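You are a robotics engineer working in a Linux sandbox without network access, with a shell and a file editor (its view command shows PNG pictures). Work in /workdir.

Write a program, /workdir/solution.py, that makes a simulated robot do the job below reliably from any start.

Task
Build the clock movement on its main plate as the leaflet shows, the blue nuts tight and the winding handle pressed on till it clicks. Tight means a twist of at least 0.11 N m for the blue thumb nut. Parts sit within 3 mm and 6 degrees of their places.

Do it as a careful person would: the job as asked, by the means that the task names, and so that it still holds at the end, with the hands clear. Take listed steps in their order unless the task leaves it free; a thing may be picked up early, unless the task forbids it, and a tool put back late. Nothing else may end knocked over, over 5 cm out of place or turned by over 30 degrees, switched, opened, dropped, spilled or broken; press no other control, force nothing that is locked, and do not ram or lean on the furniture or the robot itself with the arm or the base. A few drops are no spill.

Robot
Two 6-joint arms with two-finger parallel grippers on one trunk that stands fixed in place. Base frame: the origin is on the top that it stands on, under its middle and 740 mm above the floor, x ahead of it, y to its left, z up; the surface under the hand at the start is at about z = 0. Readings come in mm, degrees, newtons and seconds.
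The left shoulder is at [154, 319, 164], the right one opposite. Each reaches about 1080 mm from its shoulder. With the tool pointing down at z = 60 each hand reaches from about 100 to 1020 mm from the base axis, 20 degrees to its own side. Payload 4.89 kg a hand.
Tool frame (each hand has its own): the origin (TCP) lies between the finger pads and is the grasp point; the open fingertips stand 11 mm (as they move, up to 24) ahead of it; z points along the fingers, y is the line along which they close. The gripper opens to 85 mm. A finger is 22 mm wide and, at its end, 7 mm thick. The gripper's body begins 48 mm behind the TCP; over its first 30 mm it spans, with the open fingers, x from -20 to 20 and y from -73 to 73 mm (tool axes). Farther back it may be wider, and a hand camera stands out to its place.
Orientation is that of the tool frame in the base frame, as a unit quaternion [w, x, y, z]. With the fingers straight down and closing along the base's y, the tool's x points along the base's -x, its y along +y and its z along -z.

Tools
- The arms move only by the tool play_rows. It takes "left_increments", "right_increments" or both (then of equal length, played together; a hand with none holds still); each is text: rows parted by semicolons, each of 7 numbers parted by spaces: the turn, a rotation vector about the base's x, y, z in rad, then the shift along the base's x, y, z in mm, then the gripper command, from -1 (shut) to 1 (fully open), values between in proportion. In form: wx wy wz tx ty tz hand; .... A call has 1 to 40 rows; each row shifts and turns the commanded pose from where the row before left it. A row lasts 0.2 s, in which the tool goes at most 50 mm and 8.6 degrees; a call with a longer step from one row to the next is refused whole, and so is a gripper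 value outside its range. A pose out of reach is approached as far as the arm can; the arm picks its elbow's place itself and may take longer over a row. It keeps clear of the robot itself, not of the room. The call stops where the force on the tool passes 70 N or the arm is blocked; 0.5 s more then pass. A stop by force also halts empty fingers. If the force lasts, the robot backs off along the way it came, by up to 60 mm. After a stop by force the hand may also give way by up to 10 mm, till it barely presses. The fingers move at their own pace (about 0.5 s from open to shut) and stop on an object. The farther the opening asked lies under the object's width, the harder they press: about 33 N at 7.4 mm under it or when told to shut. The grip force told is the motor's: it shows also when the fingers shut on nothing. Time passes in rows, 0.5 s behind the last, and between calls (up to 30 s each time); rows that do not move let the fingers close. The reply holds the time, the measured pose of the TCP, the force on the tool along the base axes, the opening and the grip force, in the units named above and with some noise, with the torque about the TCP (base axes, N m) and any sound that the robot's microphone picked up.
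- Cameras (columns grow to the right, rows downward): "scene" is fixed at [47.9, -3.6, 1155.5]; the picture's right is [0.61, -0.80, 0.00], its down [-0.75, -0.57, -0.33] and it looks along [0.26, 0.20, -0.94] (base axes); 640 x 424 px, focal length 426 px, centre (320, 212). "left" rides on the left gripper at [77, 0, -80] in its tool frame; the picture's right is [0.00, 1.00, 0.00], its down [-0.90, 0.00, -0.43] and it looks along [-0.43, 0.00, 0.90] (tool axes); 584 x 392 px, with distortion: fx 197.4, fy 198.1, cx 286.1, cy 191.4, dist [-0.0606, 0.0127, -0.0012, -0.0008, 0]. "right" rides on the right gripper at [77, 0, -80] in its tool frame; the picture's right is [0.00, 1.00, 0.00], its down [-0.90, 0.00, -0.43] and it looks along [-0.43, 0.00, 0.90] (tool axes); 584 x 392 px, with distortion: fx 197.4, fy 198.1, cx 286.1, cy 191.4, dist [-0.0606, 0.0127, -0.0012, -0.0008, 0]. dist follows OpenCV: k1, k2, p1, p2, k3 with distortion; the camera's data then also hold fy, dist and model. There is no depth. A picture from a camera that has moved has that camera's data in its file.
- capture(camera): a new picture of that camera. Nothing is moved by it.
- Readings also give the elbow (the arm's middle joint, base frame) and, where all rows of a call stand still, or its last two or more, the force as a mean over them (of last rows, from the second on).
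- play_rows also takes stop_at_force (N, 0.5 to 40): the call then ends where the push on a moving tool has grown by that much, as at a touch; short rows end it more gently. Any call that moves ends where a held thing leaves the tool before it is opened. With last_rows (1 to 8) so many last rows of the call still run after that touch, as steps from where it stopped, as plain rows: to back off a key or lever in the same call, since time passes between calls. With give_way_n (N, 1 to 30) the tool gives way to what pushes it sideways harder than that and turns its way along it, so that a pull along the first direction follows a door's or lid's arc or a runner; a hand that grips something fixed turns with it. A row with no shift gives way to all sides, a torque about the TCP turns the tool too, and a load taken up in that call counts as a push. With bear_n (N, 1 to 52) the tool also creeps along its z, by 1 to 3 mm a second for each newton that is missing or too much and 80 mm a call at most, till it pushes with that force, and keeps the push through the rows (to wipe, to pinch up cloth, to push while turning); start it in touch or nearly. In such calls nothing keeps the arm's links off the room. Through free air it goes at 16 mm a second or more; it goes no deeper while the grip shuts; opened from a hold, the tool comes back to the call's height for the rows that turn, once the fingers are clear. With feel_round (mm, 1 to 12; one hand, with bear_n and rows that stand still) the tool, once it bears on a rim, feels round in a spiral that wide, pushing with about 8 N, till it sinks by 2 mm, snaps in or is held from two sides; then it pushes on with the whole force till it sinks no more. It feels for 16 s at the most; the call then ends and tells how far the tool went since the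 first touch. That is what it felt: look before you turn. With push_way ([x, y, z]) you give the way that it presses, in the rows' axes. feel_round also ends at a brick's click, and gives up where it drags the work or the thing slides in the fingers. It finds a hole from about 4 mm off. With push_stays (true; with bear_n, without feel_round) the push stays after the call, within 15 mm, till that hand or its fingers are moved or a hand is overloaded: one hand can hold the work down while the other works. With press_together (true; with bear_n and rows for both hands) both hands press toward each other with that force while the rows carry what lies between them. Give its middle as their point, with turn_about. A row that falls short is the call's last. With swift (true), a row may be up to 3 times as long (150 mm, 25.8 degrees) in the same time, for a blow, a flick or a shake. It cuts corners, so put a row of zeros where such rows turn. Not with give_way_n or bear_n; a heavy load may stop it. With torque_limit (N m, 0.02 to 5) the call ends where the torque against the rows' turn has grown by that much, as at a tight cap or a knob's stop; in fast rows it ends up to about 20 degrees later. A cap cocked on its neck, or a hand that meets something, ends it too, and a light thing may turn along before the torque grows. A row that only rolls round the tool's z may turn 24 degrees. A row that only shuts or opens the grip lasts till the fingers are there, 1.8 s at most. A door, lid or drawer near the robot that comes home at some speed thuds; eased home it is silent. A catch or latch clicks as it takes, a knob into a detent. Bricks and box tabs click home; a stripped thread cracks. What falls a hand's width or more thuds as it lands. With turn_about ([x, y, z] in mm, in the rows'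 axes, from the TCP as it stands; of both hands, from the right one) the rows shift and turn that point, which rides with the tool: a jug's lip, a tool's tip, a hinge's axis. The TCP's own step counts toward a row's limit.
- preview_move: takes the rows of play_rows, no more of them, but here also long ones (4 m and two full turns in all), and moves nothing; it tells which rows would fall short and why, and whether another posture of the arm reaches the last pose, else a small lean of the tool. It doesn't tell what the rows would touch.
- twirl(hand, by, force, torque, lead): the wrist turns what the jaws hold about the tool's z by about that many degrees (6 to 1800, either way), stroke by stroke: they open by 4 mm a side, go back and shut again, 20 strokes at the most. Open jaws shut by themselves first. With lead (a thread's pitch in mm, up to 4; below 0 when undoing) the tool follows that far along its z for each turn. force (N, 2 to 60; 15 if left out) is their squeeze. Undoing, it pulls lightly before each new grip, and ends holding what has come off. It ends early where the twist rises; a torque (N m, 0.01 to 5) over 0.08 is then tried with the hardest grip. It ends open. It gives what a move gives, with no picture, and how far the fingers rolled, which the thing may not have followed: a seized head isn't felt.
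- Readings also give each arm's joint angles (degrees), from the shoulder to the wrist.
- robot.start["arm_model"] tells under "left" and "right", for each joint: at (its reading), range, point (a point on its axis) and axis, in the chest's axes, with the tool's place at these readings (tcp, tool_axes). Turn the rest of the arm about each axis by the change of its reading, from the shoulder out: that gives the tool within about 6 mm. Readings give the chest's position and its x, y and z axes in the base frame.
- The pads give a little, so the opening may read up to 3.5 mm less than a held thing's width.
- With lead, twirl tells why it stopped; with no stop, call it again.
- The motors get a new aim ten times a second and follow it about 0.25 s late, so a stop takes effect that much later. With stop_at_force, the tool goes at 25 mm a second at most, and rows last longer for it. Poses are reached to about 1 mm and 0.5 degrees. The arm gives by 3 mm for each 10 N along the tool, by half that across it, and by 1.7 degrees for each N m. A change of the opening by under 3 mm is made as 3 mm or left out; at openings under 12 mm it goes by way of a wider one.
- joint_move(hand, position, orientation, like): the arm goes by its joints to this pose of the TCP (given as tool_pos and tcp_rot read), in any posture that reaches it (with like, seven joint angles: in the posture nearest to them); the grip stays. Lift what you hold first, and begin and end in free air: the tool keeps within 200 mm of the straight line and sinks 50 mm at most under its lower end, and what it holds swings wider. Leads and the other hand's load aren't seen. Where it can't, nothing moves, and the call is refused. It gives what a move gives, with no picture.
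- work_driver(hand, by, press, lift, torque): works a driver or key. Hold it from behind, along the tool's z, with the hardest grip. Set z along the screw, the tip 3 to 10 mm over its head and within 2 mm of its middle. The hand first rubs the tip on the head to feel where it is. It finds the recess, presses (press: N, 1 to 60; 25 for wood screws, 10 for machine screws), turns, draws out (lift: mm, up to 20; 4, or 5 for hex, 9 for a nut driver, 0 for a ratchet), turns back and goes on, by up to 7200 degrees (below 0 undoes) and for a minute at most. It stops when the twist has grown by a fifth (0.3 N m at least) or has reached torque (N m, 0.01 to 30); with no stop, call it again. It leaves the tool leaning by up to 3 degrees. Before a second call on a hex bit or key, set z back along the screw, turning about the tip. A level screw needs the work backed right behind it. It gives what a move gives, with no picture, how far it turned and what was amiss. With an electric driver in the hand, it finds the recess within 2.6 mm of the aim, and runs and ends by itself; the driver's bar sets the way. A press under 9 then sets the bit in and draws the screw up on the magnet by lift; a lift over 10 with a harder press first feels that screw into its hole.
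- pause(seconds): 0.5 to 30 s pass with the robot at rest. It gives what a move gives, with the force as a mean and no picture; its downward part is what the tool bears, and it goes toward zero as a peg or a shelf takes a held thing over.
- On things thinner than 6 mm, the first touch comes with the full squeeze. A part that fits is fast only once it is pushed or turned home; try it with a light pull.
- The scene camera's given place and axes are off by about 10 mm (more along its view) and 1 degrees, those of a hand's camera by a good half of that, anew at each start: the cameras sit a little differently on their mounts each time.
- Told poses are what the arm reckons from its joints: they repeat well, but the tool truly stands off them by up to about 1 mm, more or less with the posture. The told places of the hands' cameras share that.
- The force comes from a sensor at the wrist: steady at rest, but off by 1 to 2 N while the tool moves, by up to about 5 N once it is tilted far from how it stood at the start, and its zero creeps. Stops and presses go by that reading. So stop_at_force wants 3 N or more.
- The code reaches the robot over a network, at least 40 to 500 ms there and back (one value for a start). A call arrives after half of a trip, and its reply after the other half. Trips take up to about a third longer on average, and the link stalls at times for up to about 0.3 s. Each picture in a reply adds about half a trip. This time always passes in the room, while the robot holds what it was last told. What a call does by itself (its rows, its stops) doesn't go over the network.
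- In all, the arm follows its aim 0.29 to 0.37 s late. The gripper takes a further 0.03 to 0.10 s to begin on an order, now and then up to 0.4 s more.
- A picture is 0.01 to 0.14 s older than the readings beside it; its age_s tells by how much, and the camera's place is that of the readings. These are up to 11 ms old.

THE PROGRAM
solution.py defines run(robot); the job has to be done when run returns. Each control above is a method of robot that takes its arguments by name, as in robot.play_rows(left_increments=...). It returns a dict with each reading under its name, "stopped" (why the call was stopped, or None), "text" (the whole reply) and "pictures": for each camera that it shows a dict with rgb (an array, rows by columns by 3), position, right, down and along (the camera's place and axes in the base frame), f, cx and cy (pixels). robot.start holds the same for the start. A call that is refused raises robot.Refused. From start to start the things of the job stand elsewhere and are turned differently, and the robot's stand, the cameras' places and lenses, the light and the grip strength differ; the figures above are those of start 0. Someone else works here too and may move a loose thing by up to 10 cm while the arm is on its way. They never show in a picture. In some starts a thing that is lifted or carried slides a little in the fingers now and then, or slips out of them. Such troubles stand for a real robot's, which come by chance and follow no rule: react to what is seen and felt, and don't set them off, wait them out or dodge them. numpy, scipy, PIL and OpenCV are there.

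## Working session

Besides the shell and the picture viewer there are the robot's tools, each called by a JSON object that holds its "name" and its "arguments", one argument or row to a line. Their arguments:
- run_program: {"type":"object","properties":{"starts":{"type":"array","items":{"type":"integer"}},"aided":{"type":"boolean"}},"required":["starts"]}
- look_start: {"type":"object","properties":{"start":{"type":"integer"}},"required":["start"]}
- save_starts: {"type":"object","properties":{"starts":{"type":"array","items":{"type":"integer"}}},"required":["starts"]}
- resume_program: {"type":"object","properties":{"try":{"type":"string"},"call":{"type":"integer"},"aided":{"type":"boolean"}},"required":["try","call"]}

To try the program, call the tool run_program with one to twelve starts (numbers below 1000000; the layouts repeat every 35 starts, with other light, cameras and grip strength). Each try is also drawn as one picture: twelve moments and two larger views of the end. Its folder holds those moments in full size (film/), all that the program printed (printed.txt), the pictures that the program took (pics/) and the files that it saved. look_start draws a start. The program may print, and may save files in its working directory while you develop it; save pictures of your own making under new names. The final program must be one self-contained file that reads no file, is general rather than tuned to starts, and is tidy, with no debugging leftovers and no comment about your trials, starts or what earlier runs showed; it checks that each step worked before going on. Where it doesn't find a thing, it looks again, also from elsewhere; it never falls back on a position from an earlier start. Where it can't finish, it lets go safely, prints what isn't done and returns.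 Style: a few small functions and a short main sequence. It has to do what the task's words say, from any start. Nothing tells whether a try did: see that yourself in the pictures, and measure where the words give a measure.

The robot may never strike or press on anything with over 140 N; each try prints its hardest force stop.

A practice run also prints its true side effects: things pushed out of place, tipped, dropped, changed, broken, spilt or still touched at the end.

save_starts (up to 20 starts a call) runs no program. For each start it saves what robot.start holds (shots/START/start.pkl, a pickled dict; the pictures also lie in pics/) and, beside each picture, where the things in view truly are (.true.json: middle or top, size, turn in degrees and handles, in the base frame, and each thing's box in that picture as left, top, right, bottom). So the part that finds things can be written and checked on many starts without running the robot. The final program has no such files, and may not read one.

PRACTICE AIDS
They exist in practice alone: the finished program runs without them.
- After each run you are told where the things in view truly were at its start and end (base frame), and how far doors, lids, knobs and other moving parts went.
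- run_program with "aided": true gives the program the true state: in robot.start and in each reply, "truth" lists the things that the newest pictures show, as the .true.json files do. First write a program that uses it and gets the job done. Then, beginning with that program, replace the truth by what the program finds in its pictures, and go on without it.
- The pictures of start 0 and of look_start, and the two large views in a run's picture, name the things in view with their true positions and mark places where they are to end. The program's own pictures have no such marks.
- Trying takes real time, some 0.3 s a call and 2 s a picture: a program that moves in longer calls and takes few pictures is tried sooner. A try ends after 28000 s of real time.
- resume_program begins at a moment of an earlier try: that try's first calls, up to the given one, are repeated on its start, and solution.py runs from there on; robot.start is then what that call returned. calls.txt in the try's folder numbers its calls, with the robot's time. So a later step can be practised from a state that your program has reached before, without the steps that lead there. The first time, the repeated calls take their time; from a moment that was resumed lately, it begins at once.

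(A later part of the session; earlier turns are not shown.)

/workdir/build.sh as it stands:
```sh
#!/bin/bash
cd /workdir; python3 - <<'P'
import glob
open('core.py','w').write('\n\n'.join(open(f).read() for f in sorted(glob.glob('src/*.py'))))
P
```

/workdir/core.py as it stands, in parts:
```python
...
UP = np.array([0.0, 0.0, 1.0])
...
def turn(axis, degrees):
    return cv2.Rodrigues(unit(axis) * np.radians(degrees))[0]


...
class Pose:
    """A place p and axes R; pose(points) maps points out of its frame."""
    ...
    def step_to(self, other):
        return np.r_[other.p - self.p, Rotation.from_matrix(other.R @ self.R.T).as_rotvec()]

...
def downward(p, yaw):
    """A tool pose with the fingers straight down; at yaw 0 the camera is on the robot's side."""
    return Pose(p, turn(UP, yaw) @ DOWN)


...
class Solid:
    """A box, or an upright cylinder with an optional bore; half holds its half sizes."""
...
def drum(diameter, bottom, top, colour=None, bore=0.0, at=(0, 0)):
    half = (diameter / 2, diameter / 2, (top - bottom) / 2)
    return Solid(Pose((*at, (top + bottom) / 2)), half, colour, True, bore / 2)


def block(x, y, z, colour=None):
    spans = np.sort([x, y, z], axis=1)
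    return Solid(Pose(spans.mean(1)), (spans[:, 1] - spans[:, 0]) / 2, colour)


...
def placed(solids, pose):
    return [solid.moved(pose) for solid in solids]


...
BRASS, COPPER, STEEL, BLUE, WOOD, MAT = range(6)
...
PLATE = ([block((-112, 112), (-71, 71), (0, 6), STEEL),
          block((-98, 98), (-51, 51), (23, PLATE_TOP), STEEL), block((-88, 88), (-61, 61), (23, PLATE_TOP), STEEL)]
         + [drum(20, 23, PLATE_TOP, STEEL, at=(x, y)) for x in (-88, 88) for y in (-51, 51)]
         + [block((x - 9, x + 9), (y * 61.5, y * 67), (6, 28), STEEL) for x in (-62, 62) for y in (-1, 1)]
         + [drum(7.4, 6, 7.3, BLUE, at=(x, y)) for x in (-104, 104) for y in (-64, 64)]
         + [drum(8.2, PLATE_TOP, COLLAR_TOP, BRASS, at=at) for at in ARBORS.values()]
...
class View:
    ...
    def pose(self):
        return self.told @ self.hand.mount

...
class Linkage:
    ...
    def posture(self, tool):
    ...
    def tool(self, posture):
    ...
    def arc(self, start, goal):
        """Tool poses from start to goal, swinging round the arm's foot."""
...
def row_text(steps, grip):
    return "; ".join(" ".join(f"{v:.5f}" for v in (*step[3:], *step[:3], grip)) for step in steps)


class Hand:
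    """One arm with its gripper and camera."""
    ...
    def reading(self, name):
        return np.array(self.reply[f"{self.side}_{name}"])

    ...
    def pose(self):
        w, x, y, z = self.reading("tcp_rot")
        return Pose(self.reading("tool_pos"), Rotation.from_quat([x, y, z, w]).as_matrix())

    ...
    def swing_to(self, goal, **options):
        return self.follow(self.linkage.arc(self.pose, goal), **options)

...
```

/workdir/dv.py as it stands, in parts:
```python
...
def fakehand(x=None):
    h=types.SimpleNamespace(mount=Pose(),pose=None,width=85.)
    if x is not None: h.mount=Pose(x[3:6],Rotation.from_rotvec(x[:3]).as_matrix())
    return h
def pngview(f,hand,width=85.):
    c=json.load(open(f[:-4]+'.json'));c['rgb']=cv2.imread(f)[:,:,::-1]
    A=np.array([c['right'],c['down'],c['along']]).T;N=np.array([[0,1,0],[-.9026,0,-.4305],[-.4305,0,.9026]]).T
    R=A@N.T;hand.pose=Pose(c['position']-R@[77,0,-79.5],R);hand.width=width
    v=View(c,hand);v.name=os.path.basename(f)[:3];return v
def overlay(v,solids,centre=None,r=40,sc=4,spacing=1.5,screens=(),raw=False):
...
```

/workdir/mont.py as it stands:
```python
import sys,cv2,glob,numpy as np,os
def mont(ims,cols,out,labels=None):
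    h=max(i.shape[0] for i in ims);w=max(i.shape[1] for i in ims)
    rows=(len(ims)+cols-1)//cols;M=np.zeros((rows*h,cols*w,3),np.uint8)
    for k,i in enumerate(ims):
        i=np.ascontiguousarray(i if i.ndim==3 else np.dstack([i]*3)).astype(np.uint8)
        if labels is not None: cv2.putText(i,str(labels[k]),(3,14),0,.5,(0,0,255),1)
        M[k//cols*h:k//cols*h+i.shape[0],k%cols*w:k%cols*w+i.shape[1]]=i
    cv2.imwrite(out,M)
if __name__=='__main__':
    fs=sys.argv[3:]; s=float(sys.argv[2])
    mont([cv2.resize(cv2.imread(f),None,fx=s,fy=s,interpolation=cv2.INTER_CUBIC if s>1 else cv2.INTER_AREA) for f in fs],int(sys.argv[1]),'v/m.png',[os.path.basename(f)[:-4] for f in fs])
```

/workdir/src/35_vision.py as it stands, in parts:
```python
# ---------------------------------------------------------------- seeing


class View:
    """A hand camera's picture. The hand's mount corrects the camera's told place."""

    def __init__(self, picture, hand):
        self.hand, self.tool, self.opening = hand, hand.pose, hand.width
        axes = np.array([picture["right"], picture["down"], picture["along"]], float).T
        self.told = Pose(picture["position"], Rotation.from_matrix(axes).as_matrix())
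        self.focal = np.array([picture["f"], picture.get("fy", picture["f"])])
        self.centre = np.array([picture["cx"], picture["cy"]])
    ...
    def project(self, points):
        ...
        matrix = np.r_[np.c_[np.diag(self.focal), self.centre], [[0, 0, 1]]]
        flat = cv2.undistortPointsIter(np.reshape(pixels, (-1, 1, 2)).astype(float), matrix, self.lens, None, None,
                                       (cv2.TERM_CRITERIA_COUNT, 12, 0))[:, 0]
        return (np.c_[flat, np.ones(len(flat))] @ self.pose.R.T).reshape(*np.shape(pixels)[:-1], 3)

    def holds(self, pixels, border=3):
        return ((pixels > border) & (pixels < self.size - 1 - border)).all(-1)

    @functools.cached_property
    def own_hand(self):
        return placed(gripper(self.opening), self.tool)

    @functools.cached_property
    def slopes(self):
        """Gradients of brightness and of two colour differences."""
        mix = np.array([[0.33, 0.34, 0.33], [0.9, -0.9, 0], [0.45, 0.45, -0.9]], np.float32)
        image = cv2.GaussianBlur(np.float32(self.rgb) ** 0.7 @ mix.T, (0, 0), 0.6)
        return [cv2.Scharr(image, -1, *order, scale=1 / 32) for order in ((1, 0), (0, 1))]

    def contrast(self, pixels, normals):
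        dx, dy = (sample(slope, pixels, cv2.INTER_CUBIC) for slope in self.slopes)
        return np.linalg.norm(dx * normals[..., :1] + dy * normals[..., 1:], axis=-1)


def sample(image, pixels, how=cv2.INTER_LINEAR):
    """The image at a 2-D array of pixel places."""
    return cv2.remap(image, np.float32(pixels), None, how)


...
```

View /workdir/v/m.png

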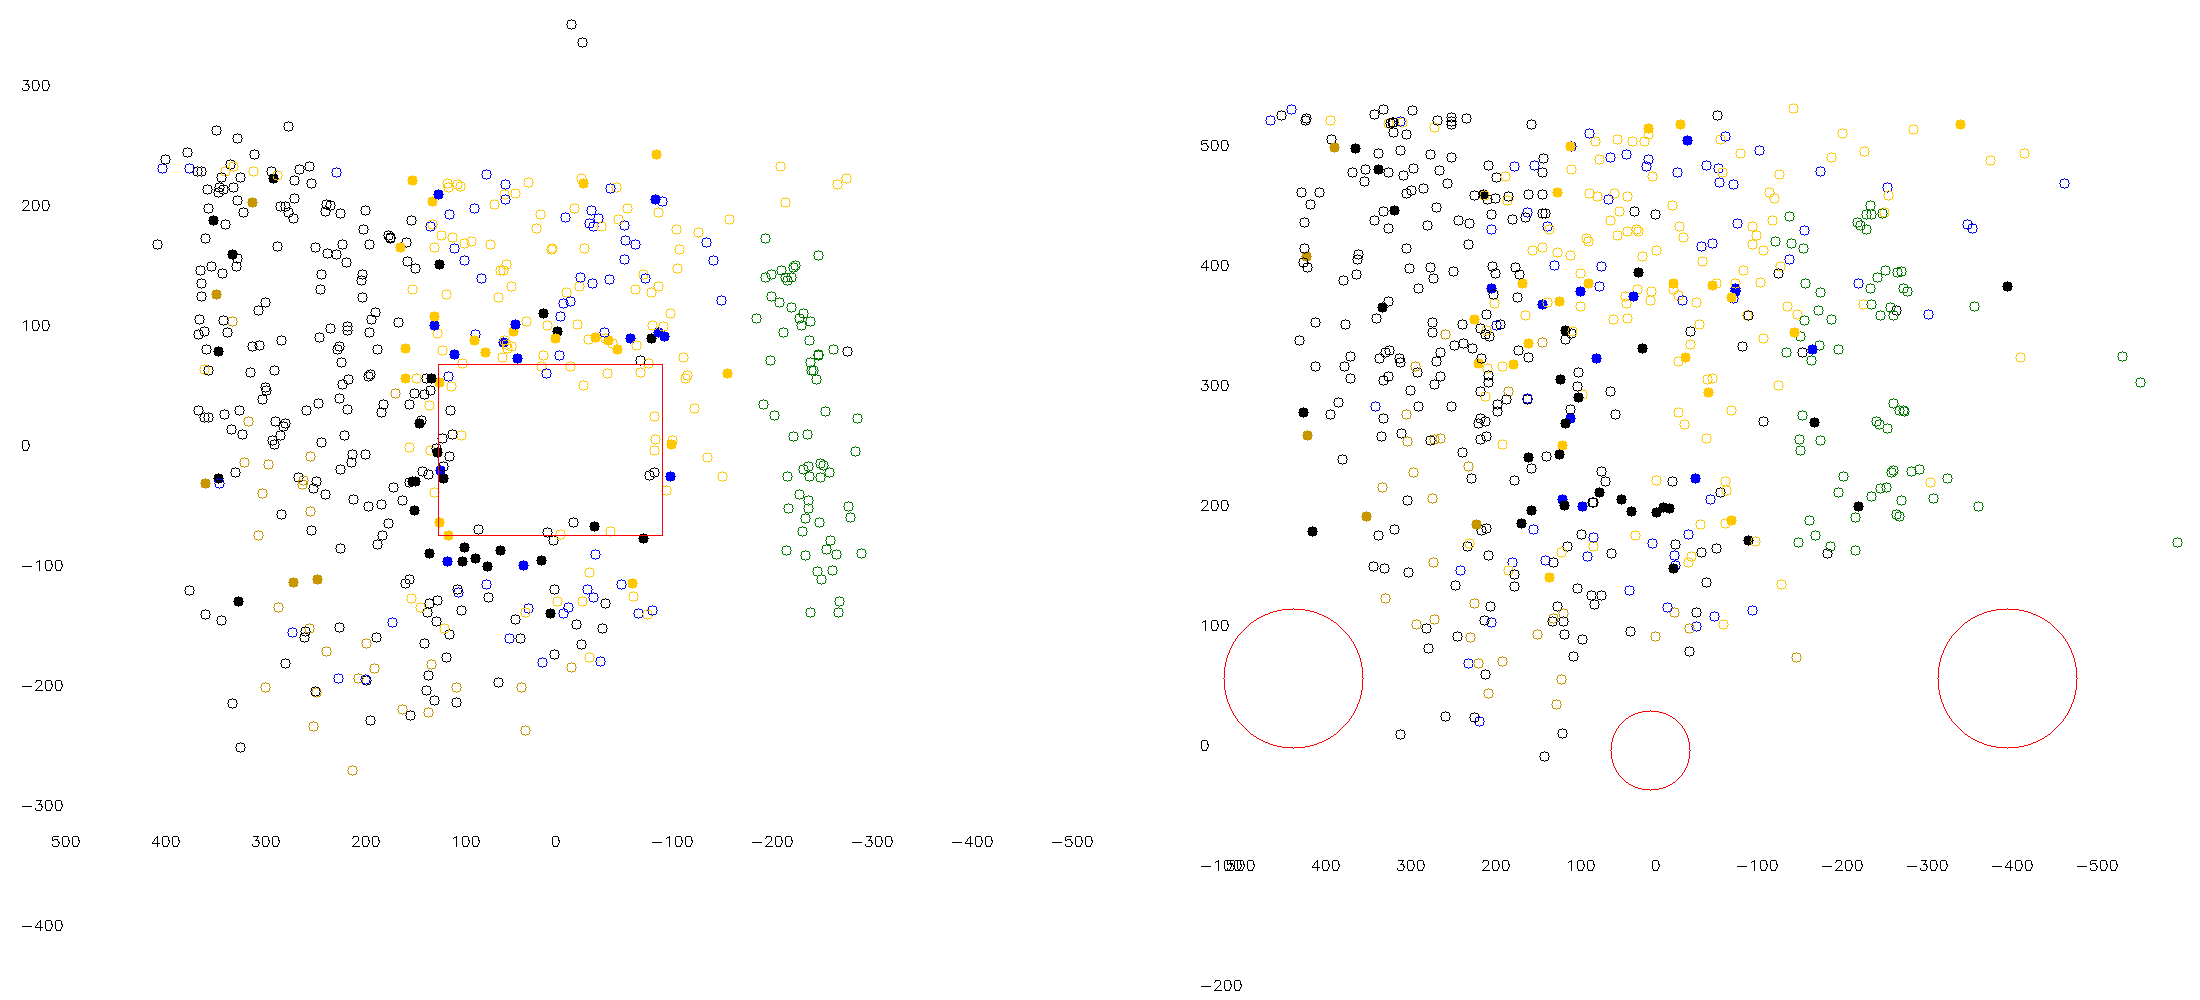

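```bash
cd /workdir && cat > solution.py <<'E'
import sys,time,pickle; sys.path.insert(0,'/workdir')
from core import *
np.set_printoptions(precision=1,suppress=True,linewidth=200)
def run(robot):
    L,R=Hand(robot,'left'),Hand(robot,'right')
    P=(90,260,960,90,90,0)
    print(R.swing_to(R.linkage.tool(P)),R.pose.p,R.reading('elbow'),R.reading('joint angles'))
    robot.capture(camera='scene')
    def pv(h,goal):
        ps=h.linkage.arc(h.pose,goal)
        r=robot.preview_move(**{h.side+'_increments':row_text([a.step_to(b) for a,b in zip(ps,ps[1:])],h.opening/42.5-1)})
        return r
    L.swing_to(downward((337,-100,320),0)); robot.capture(camera='left')
    r=pv(L,downward((100,50,160),0)); print(list(r),r['text'])
    for p,yaw,t in [((200,0,200),180,0),((200,0,200),170,30),((150,130,160),120,30),((160,-130,160),-150,30)]:
        g=downward(p,yaw);g=Pose(g.p,turn(g.R[:,1],-t)@g.R)
        for a in (0,):
            print(L.linkage.posture(g)); L.swing_to(g); print(L.pose.p,L.reply['stopped']); robot.capture(camera='left')
    L.opening=25
    L.swing_to(downward((150,100,160),0))
    def pl(h,pts,yaw):
        ps=h.linkage.arc(h.pose,downward((*pts[0][:2],160),yaw))+[downward(p,yaw) for p in pts]
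        print(pts[-1],yaw,robot.preview_move(**{h.side+'_increments':row_text([a.step_to(b) for a,b in zip(ps,ps[1:])],h.opening/42.5-1)})['text'][:420])
    pl(L,[(100,30,55),(0,0,55)],0);pl(L,[(0,140,55),(0,0,55)],0);pl(L,[(0,140,55),(0,0,55)],90);pl(L,[(130,-100,55),(60,-420,55)],0);pl(L,[(130,-100,55),(60,-420,55)],-90)
    pl(L,[(200,200,55),(60,420,55)],0);pl(L,[(20,150,55),(60,420,55)],0);pl(L,[(300,420,55),(60,420,55)],180)
E
echo
```

```text
(no output)
```

{"name": "run_program", "arguments": {
  "starts": [0],
  "aided": true
}}

```text
start 0: the program ran to its end; ended at 47 s after 22 calls; force stops 0; side effects: none; picture: runs/015_start0/film.png
truly, at the start (base frame, mm): mainspring barrel middle [126.0, 311.0, 21.0], turned -10.0 degrees; centre wheel middle [308.0, 314.0, 29.0], turned -37.0 degrees; third wheel middle [201.0, -23.0, 16.0], turned 137.0 degrees; escape wheel middle [341.0, 412.0, 21.0], turned 172.0 degrees; pallet fork middle [479.0, 290.0, 29.0], turned -92.0 degrees; balance wheel middle [402.0, 258.0, 29.0], turned -90.0 degrees; ratchet wheel middle [501.0, 347.0, 11.0], turned -103.0 degrees; barrel bridge middle [389.0, -183.0, 20.0], turned -82.0 degrees; train bridge middle [228.0, -228.0, 20.0], turned -82.0 degrees; brass pillar middle [310.0, -74.0, 22.0], turned 165.0 degrees; brass pillar middle [521.0, -36.0, 15.0], turned -40.0 degrees; brass pillar middle [372.0, 183.0, 22.0], turned 127.0 degrees; brass pillar middle [374.0, 107.0, 10.0], turned 65.0 degrees; blue thumb nut middle [386.0, 60.0, 7.0], turned 46.0 degrees; blue thumb nut middle [461.0, 27.0, 15.0], turned -76.0 degrees; blue thumb nut middle [156.0, 162.0, 7.0], turned 178.0 degrees
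truly, at the end (base frame, mm): mainspring barrel middle [126.0, 311.0, 21.0], turned -10.0 degrees; centre wheel middle [308.0, 314.0, 29.0], turned -37.0 degrees; third wheel middle [201.0, -23.0, 16.0], turned 137.0 degrees; fourth wheel middle [226.0, 394.0, 29.0], turned 165.0 degrees; escape wheel middle [341.0, 412.0, 21.0], turned 172.0 degrees; pallet fork middle [479.0, 290.0, 29.0], turned -92.0 degrees; balance wheel middle [402.0, 258.0, 29.0], turned -90.0 degrees; ratchet wheel middle [501.0, 347.0, 11.0], turned -103.0 degrees; barrel bridge middle [389.0, -183.0, 20.0], turned -82.0 degrees; train bridge middle [228.0, -228.0, 20.0], turned -82.0 degrees; brass pillar middle [310.0, -74.0, 22.0], turned 165.0 degrees; brass pillar middle [521.0, -36.0, 15.0], turned -40.0 degrees; brass pillar middle [372.0, 183.0, 22.0], turned 127.0 degrees; brass pillar middle [374.0, 107.0, 10.0], turned 65.0 degrees; blue thumb nut middle [386.0, 60.0, 7.0], turned 46.0 degrees; blue thumb nut middle [461.0, 27.0, 15.0], turned -76.0 degrees
False [ -74.  -160.3  718.9] [  53.  -379.2  587. ] [89.8  5.6  0.  11.9 17.6 89.8 -0.3]
['stopped', 'text', 'every row is in reach', 'truth', 'pictures'] every row is in reach
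[ 54. 422. 442.  90.  90. 126.]
[200.8  -0.3 200.9] None
[ 44.4 493.7 409.6 115.5  73.6 149.3]
[200.7  -0.2 200.5] None
[  50.7  400.8  369.6  119.7   94.7 -171.9]
[149.5 129.8 158.2] None
[ 52.7 513.5 369.6  94.2  60.3  98.4]
[ 159.8 -129.9  161.4] None
(0, 0, 55) 0 left hand would fall short: row 4 (row 4: the arm would meet the robot's body; short by 99.0 mm and 0.0 degrees; no clear posture reaches the last pose from here)
(0, 0, 55) 0 left hand would fall short: row 6 (row 6: the arm would meet the robot's body; short by 86.0 mm and 0.0 degrees; no clear posture reaches the last pose from here)
(0, 0, 55) 90 left hand would fall short: row 13 (row 13: the arm would meet the robot's body; short by 117.0 mm and 0.0 degrees; no clear posture reaches the last pose from here)
(60, -420, 55) 0 left hand would fall short: row 7 (row 7: the arm would meet the other arm; short by 146.0 mm and 0.0 degrees; no clear posture reaches the last pose from here)
(60, -420, 55) -90 left hand would fall short: row 13 (row 13: the arm would meet the other arm; short by 139.0 mm and 0.0 degrees; no clear posture reaches the last pose from here)
(60, 420, 55) 0 left hand would fall short: row 5 (row 5: the arm would meet the robot's body; short by 225.0 mm and 0.0 degrees; no clear posture reaches the last pose from here)
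(60, 420, 55) 0 left hand would fall short: row 5 (row 5: the arm would meet the robot's body; short by 223.0 mm and 0.0 degrees; no clear posture reaches the last pose from here)
(60, 420, 55) 180 left hand would fall short: row 24 (row 24: the arm would meet the robot's body; short by 224.0 mm and 0.0 degrees; no clear posture reaches the last pose from here)
```

```bash
cd /workdir && python3 mont.py 3 1 $(ls runs/015_start0/pics/*.png | tail -6)
```

```text
(no output)
```

View /workdir/v/m.png

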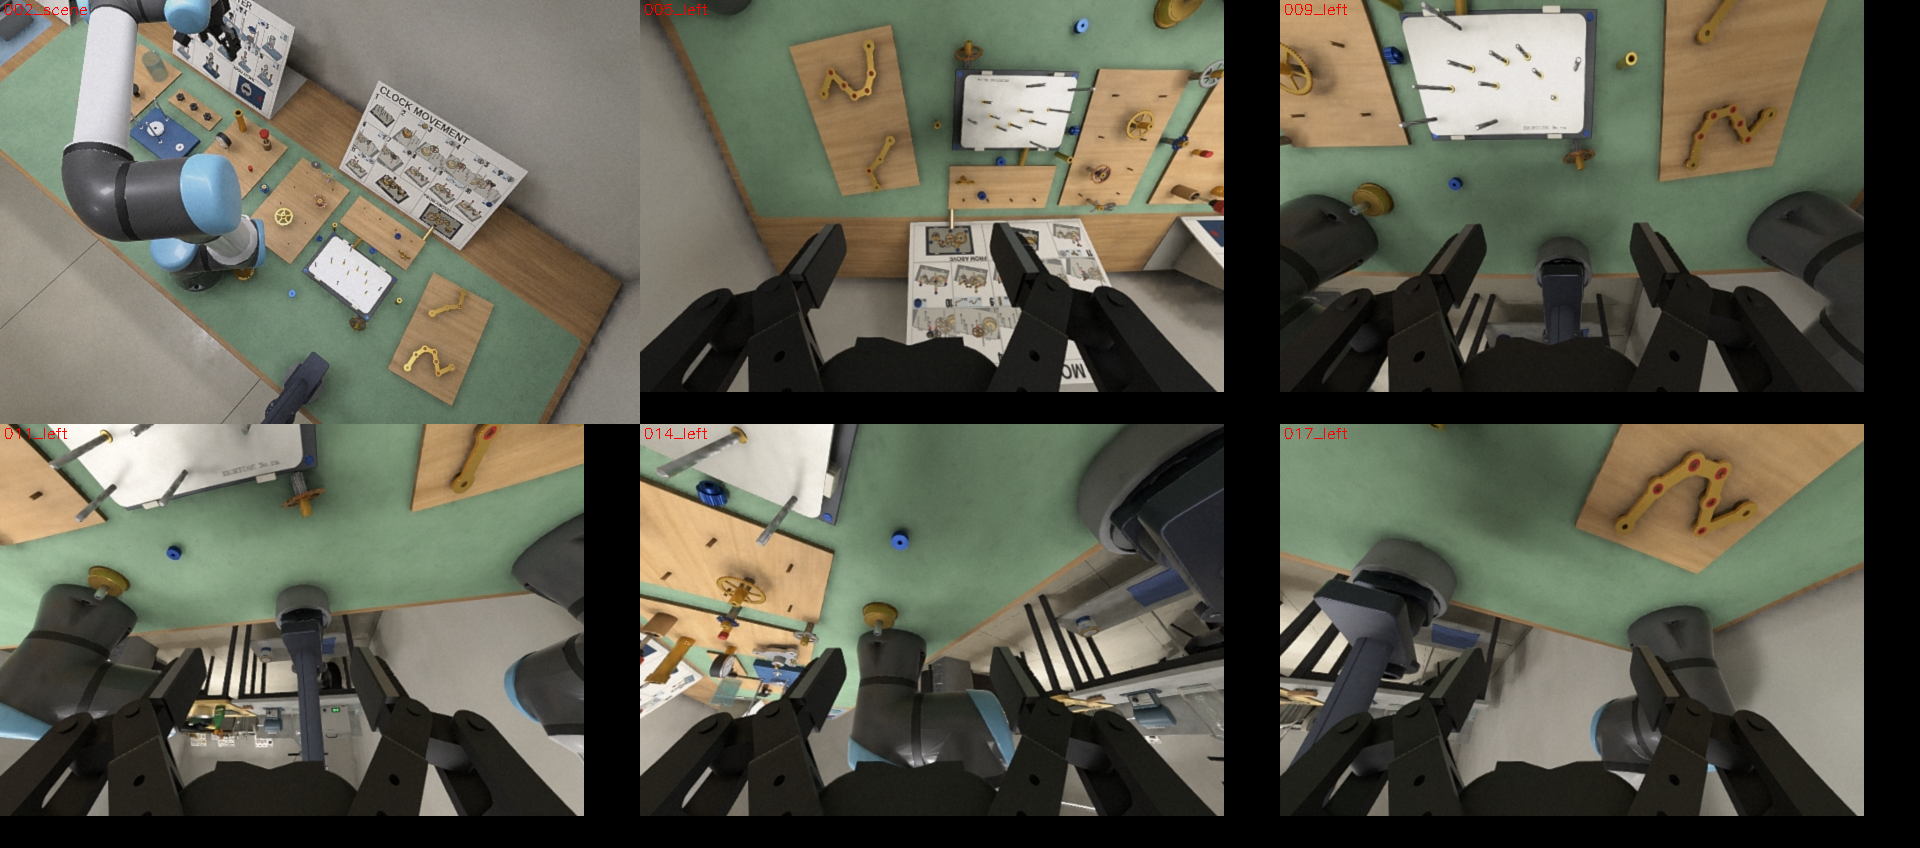

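```bash
cd /workdir
cat > t.py <<'E'
from dv import *
def st(f):
    im=np.log(cv2.GaussianBlur(cv2.imread(f)[:230,:,::-1],(5,5),0)+4.)
    a=im[...,0]-im[...,1];b=im[...,2]-im[...,1];L=im[...,1]
    m=(a+b<-.15)&(a<-.03)&(b<0)&(L>3.8)
    w=(a>.12)&(b<-.2)&(b>-.6)&(L>4.2)
    return [m.mean(),*np.median(a[m],keepdims=1),np.median(b[m]),np.exp(np.median(L[m])),w.mean(),np.median(a[w]),np.median(b[w]),np.exp(np.median(L[w]))]
for f in sorted(glob.glob('runs/008_start0/pics/*right.png'))[::3]+sorted(glob.glob('runs/010_start0/pics/*right.png'))[::2]+sorted(glob.glob('runs/015_start0/pics/*left.png')): print(f[5:8],f[-13:-4],np.array(st(f)))
for s in range(0,35,2): print(s,np.array(st(f'shots/{s}/pics/000_right.png')),np.array(st(f'shots/{s}/pics/000_left.png'))[:4])
E
python3 t.py
```

```text
008 000_right [  0.28  -0.19  -0.21 142.     0.46   0.2   -0.34 156.  ]
008 042_right [  0.68  -0.19  -0.21 140.     0.04   0.19  -0.31 163.  ]
008 057_right [  0.64  -0.19  -0.21 133.     0.04   0.19  -0.31 153.  ]
008 072_right [  0.24  -0.18  -0.18 214.     0.59   0.19  -0.33 171.  ]
008 087_right [  0.23  -0.18  -0.18 211.     0.67   0.18  -0.32 190.  ]
008 102_right [  0.4   -0.18  -0.2  164.     0.44   0.18  -0.3  157.  ]
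008 116_right [  0.67  -0.19  -0.2  161.     0.16   0.19  -0.33 184.  ]
008 130_right [  0.36  -0.18  -0.19 180.     0.52   0.2   -0.35 150.  ]
008 144_right [  0.64  -0.18  -0.2  153.     0.27   0.19  -0.31 148.  ]
010 000_right [  0.28  -0.19  -0.21 142.     0.46   0.2   -0.34 156.  ]
010 016_right [  0.63  -0.19  -0.2  151.     0.18   0.18  -0.3  170.  ]
010 034_right [  0.38  -0.19  -0.19 167.     0.35   0.18  -0.31 190.  ]
010 052_right [  0.49  -0.18  -0.19 160.     0.32   0.18  -0.31 186.  ]
010 061_right [  0.39  -0.19  -0.21 131.     0.36   0.19  -0.33 148.  ]
010 080_right [  0.69  -0.19  -0.19 178.     0.17   0.18  -0.3  200.  ]
015 /000_left [  0.22  -0.17  -0.19 157.     0.45   0.21  -0.33 145.  ]
015 /005_left [  0.46  -0.18  -0.22 124.     0.29   0.21  -0.34 128.  ]
015 /009_left [  0.47  -0.18  -0.22 117.     0.27   0.22  -0.36 123.  ]
015 /011_left [  0.51  -0.18  -0.21 149.     0.13   0.21  -0.36 154.  ]
015 /014_left [  0.42  -0.18  -0.22 127.     0.16   0.2   -0.32 182.  ]
015 /017_left [  0.55  -0.18  -0.23 135.     0.18   0.23  -0.37 126.  ]
0 [  0.28  -0.19  -0.21 142.     0.46   0.2   -0.34 156.  ] [  0.22  -0.17  -0.19 157.  ]
2 [  0.23  -0.21  -0.15 131.     0.33   0.19  -0.29 142.  ] [  0.24  -0.19  -0.14 153.  ]
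4 [  0.32  -0.2   -0.21 143.     0.28   0.19  -0.33 142.  ] [  0.23  -0.2   -0.19 149.  ]
6 [  0.24  -0.17  -0.23 133.     0.33   0.21  -0.34 152.  ] [  0.17  -0.2   -0.19 137.  ]
8 [  0.24  -0.16  -0.28 126.     0.4    0.22  -0.39 144.  ] [  0.13  -0.13  -0.27 174.  ]
10 [  0.24  -0.18  -0.2  200.     0.18   0.21  -0.36 146.  ] [  0.23  -0.18  -0.19 180.  ]
12 [  0.22  -0.15  -0.23 151.     0.35   0.23  -0.34 170.  ] [  0.13  -0.12  -0.23 180.  ]
14 [  0.4   -0.18  -0.21 145.     0.32   0.21  -0.33 139.  ] [  0.21  -0.2   -0.14 177.  ]
16 [  0.28  -0.18  -0.19 128.     0.38   0.2   -0.3  147.  ] [  0.19  -0.2   -0.15 167.  ]
18 [  0.23  -0.15  -0.18 153.     0.34   0.22  -0.31 155.  ] [  0.19  -0.16  -0.17 154.  ]
20 [  0.13  -0.16  -0.18 179.     0.24   0.23  -0.32 140.  ] [  0.16  -0.16  -0.17 157.  ]
22 [  0.18  -0.19  -0.19 167.     0.35   0.19  -0.32 142.  ] [  0.15  -0.18  -0.2  186.  ]
24 [  0.26  -0.15  -0.26 121.     0.32   0.22  -0.36 145.  ] [  0.15  -0.15  -0.22 190.  ]
26 [  0.27  -0.21  -0.17 121.     0.4    0.19  -0.3  134.  ] [  0.19  -0.17  -0.16 163.  ]
28 [  0.25  -0.21  -0.17 134.     0.32   0.19  -0.3  147.  ] [  0.17  -0.14  -0.17 163.  ]
30 [  0.25  -0.17  -0.25 135.     0.41   0.22  -0.36 147.  ] [  0.22  -0.23  -0.19 145.  ]
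32 [  0.17  -0.17  -0.16 155.     0.31   0.21  -0.29 154.  ] [  0.19  -0.15  -0.18 177.  ]
34 [  0.23  -0.17  -0.23 160.     0.28   0.2   -0.37 128.  ] [  0.2   -0.12  -0.23 204.  ]
```

```bash
cd /workdir && python3 - <<'E'
s=open('src/35_vision.py').read()
s=s.replace('''# ---------------------------------------------------------------- seeing

''','''# ---------------------------------------------------------------- seeing

# Each material's shades: mean and spread of log(R/G), log(B/G) and log(G / the bench's G).
SHADES = [(MAT, (-0.185, -0.21, -0.05), (0.035, 0.04, 0.45)),
          (WOOD, (0.20, -0.33, 0.05), (0.035, 0.05, 0.3)), (WOOD, (0.30, -0.52, -0.4), (0.06, 0.1, 0.4)),
          (BRASS, (0.24, -1.0, -0.2), (0.08, 0.3, 0.5)), (BRASS, (0.1, -0.55, 0.4), (0.07, 0.2, 0.2)),
          (COPPER, (0.45, -0.65, -0.3), (0.12, 0.2, 0.5)),
          (STEEL, (0, -0.03, -0.1), (0.05, 0.1, 0.7)),
          (BLUE, (-0.5, 0.7, -0.7), (0.25, 0.3, 0.7))]

''')
s=s.replace('''    def contrast(self''','''    @functools.cached_property
    def shades(self):
        """Log colours, rid of the camera's tint and exposure by the look of the mat and the wood."""
        r, g, b = cv2.split(np.log(cv2.GaussianBlur(np.float32(self.rgb), (0, 0), 0.6) + 4))
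        shades = np.dstack([r - g, b - g, g])
        errors = np.vstack([shades[g > 4] - mean for _, mean, _ in SHADES[:2]])
        errors = errors[np.abs(errors[:, :2]).max(1) < 0.1]
        return shades - (np.median(errors, axis=0) if len(errors) > 500 else np.float32([0, 0, 5]))

    @functools.cached_property
    def likeness(self):
        """The log likelihood of each material at each pixel."""
        density = np.full((*self.rgb.shape[:2], 6), 0.02, np.float32)
        for material, mean, spread in SHADES:
            off = np.square((self.shades - np.float32(mean)) / np.float32(spread)).sum(-1)
            density[..., material] += (1 + off / 8) ** -5.5 / (15 * np.prod(spread))
        return np.log(density)

    def contrast(self''')
s+='''

def ground_plan(view, points):
    """The likeliest material at a 2-D array of points; -1 where they are out of view."""
    pixels = view.project(points)
    materials = sample(np.uint8(view.likeness.argmax(-1)), pixels, cv2.INTER_NEAREST)
    return np.where(view.holds(pixels), materials.astype(int), -1)


def spot_plate(view):
    """The plate's rough pose, as a grey oblong with the mat all round it, or None."""
    x, y = np.meshgrid(np.arange(-600, 600, 3), np.arange(-450, 450, 3))
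    found = []
    for yaw in range(-120, -59, 3):
        frame = Pose((*view.pose.p[:2], 0), turn(UP, yaw))
        plan = ground_plan(view, frame(np.dstack([x, y, 0 * x + 12])))
        inner, whole, rim = (cv2.boxFilter(np.float32(plan == material), -1, size, normalize=False)
                             for material, size in ((STEEL, (75, 47)), (MAT, (75, 47)), (MAT, (85, 57))))
        merit = (inner - whole) / (75 * 47) + (rim - whole) / (85 * 57 - 75 * 47)
        best = np.unravel_index(merit.argmax(), merit.shape)
        found.append((merit[best], Pose(frame((x[best], y[best], 0)), frame.R)))
    merit, pose = max(found, key=lambda item: item[0])
    return pose if merit > 1.15 else None
'''
open('src/35_vision.py','w').write(s)
E
./build.sh; cat > t.py <<'E'
from dv import *
import time
h=fakehand();v=pngview('runs/015_start0/pics/005_left.png',h);t=time.time()
p=spot_plate(v);print(p.p,p.R[:,0],time.time()-t)
COL=np.array([(0,200,255),(0,80,255),(200,200,200),(255,0,0),(120,150,180),(0,120,0)],np.uint8)
def room():
    R=turn((1,0,0),60)
    return [block((630,700),(-400,500),(0,600),STEEL),block((-900,700),(439,500),(0,600),STEEL),Solid(Pose(np.array((0,239,0))+R@(0,148,-2),R),(210,148,2),STEEL),block((-900,-405),(-200,240),(0,100),STEEL)]
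P=Pose((291.3,70,0),turn(UP,-90))
body=[drum(100,0,35,STEEL),drum(150,0,100,STEEL,at=(60,420)),drum(150,0,100,STEEL,at=(60,-420))]
v2=pngview('runs/015_start0/pics/009_left.png',h)
mont([overlay(v,placed(PLATE,p)+placed(room(),P),sc=1.6,spacing=8),cv2.resize(COL[v.likeness.argmax(-1)],None,fx=1.6,fy=1.6),overlay(v2,body,sc=1.6,spacing=8),cv2.resize(COL[v2.likeness.argmax(-1)],None,fx=1.6,fy=1.6)],2,'v/m.png')
E
python3 t.py
```

```text
[284.3  62.3   0. ] [ 0. -1.  0.] 0.2681910991668701
```

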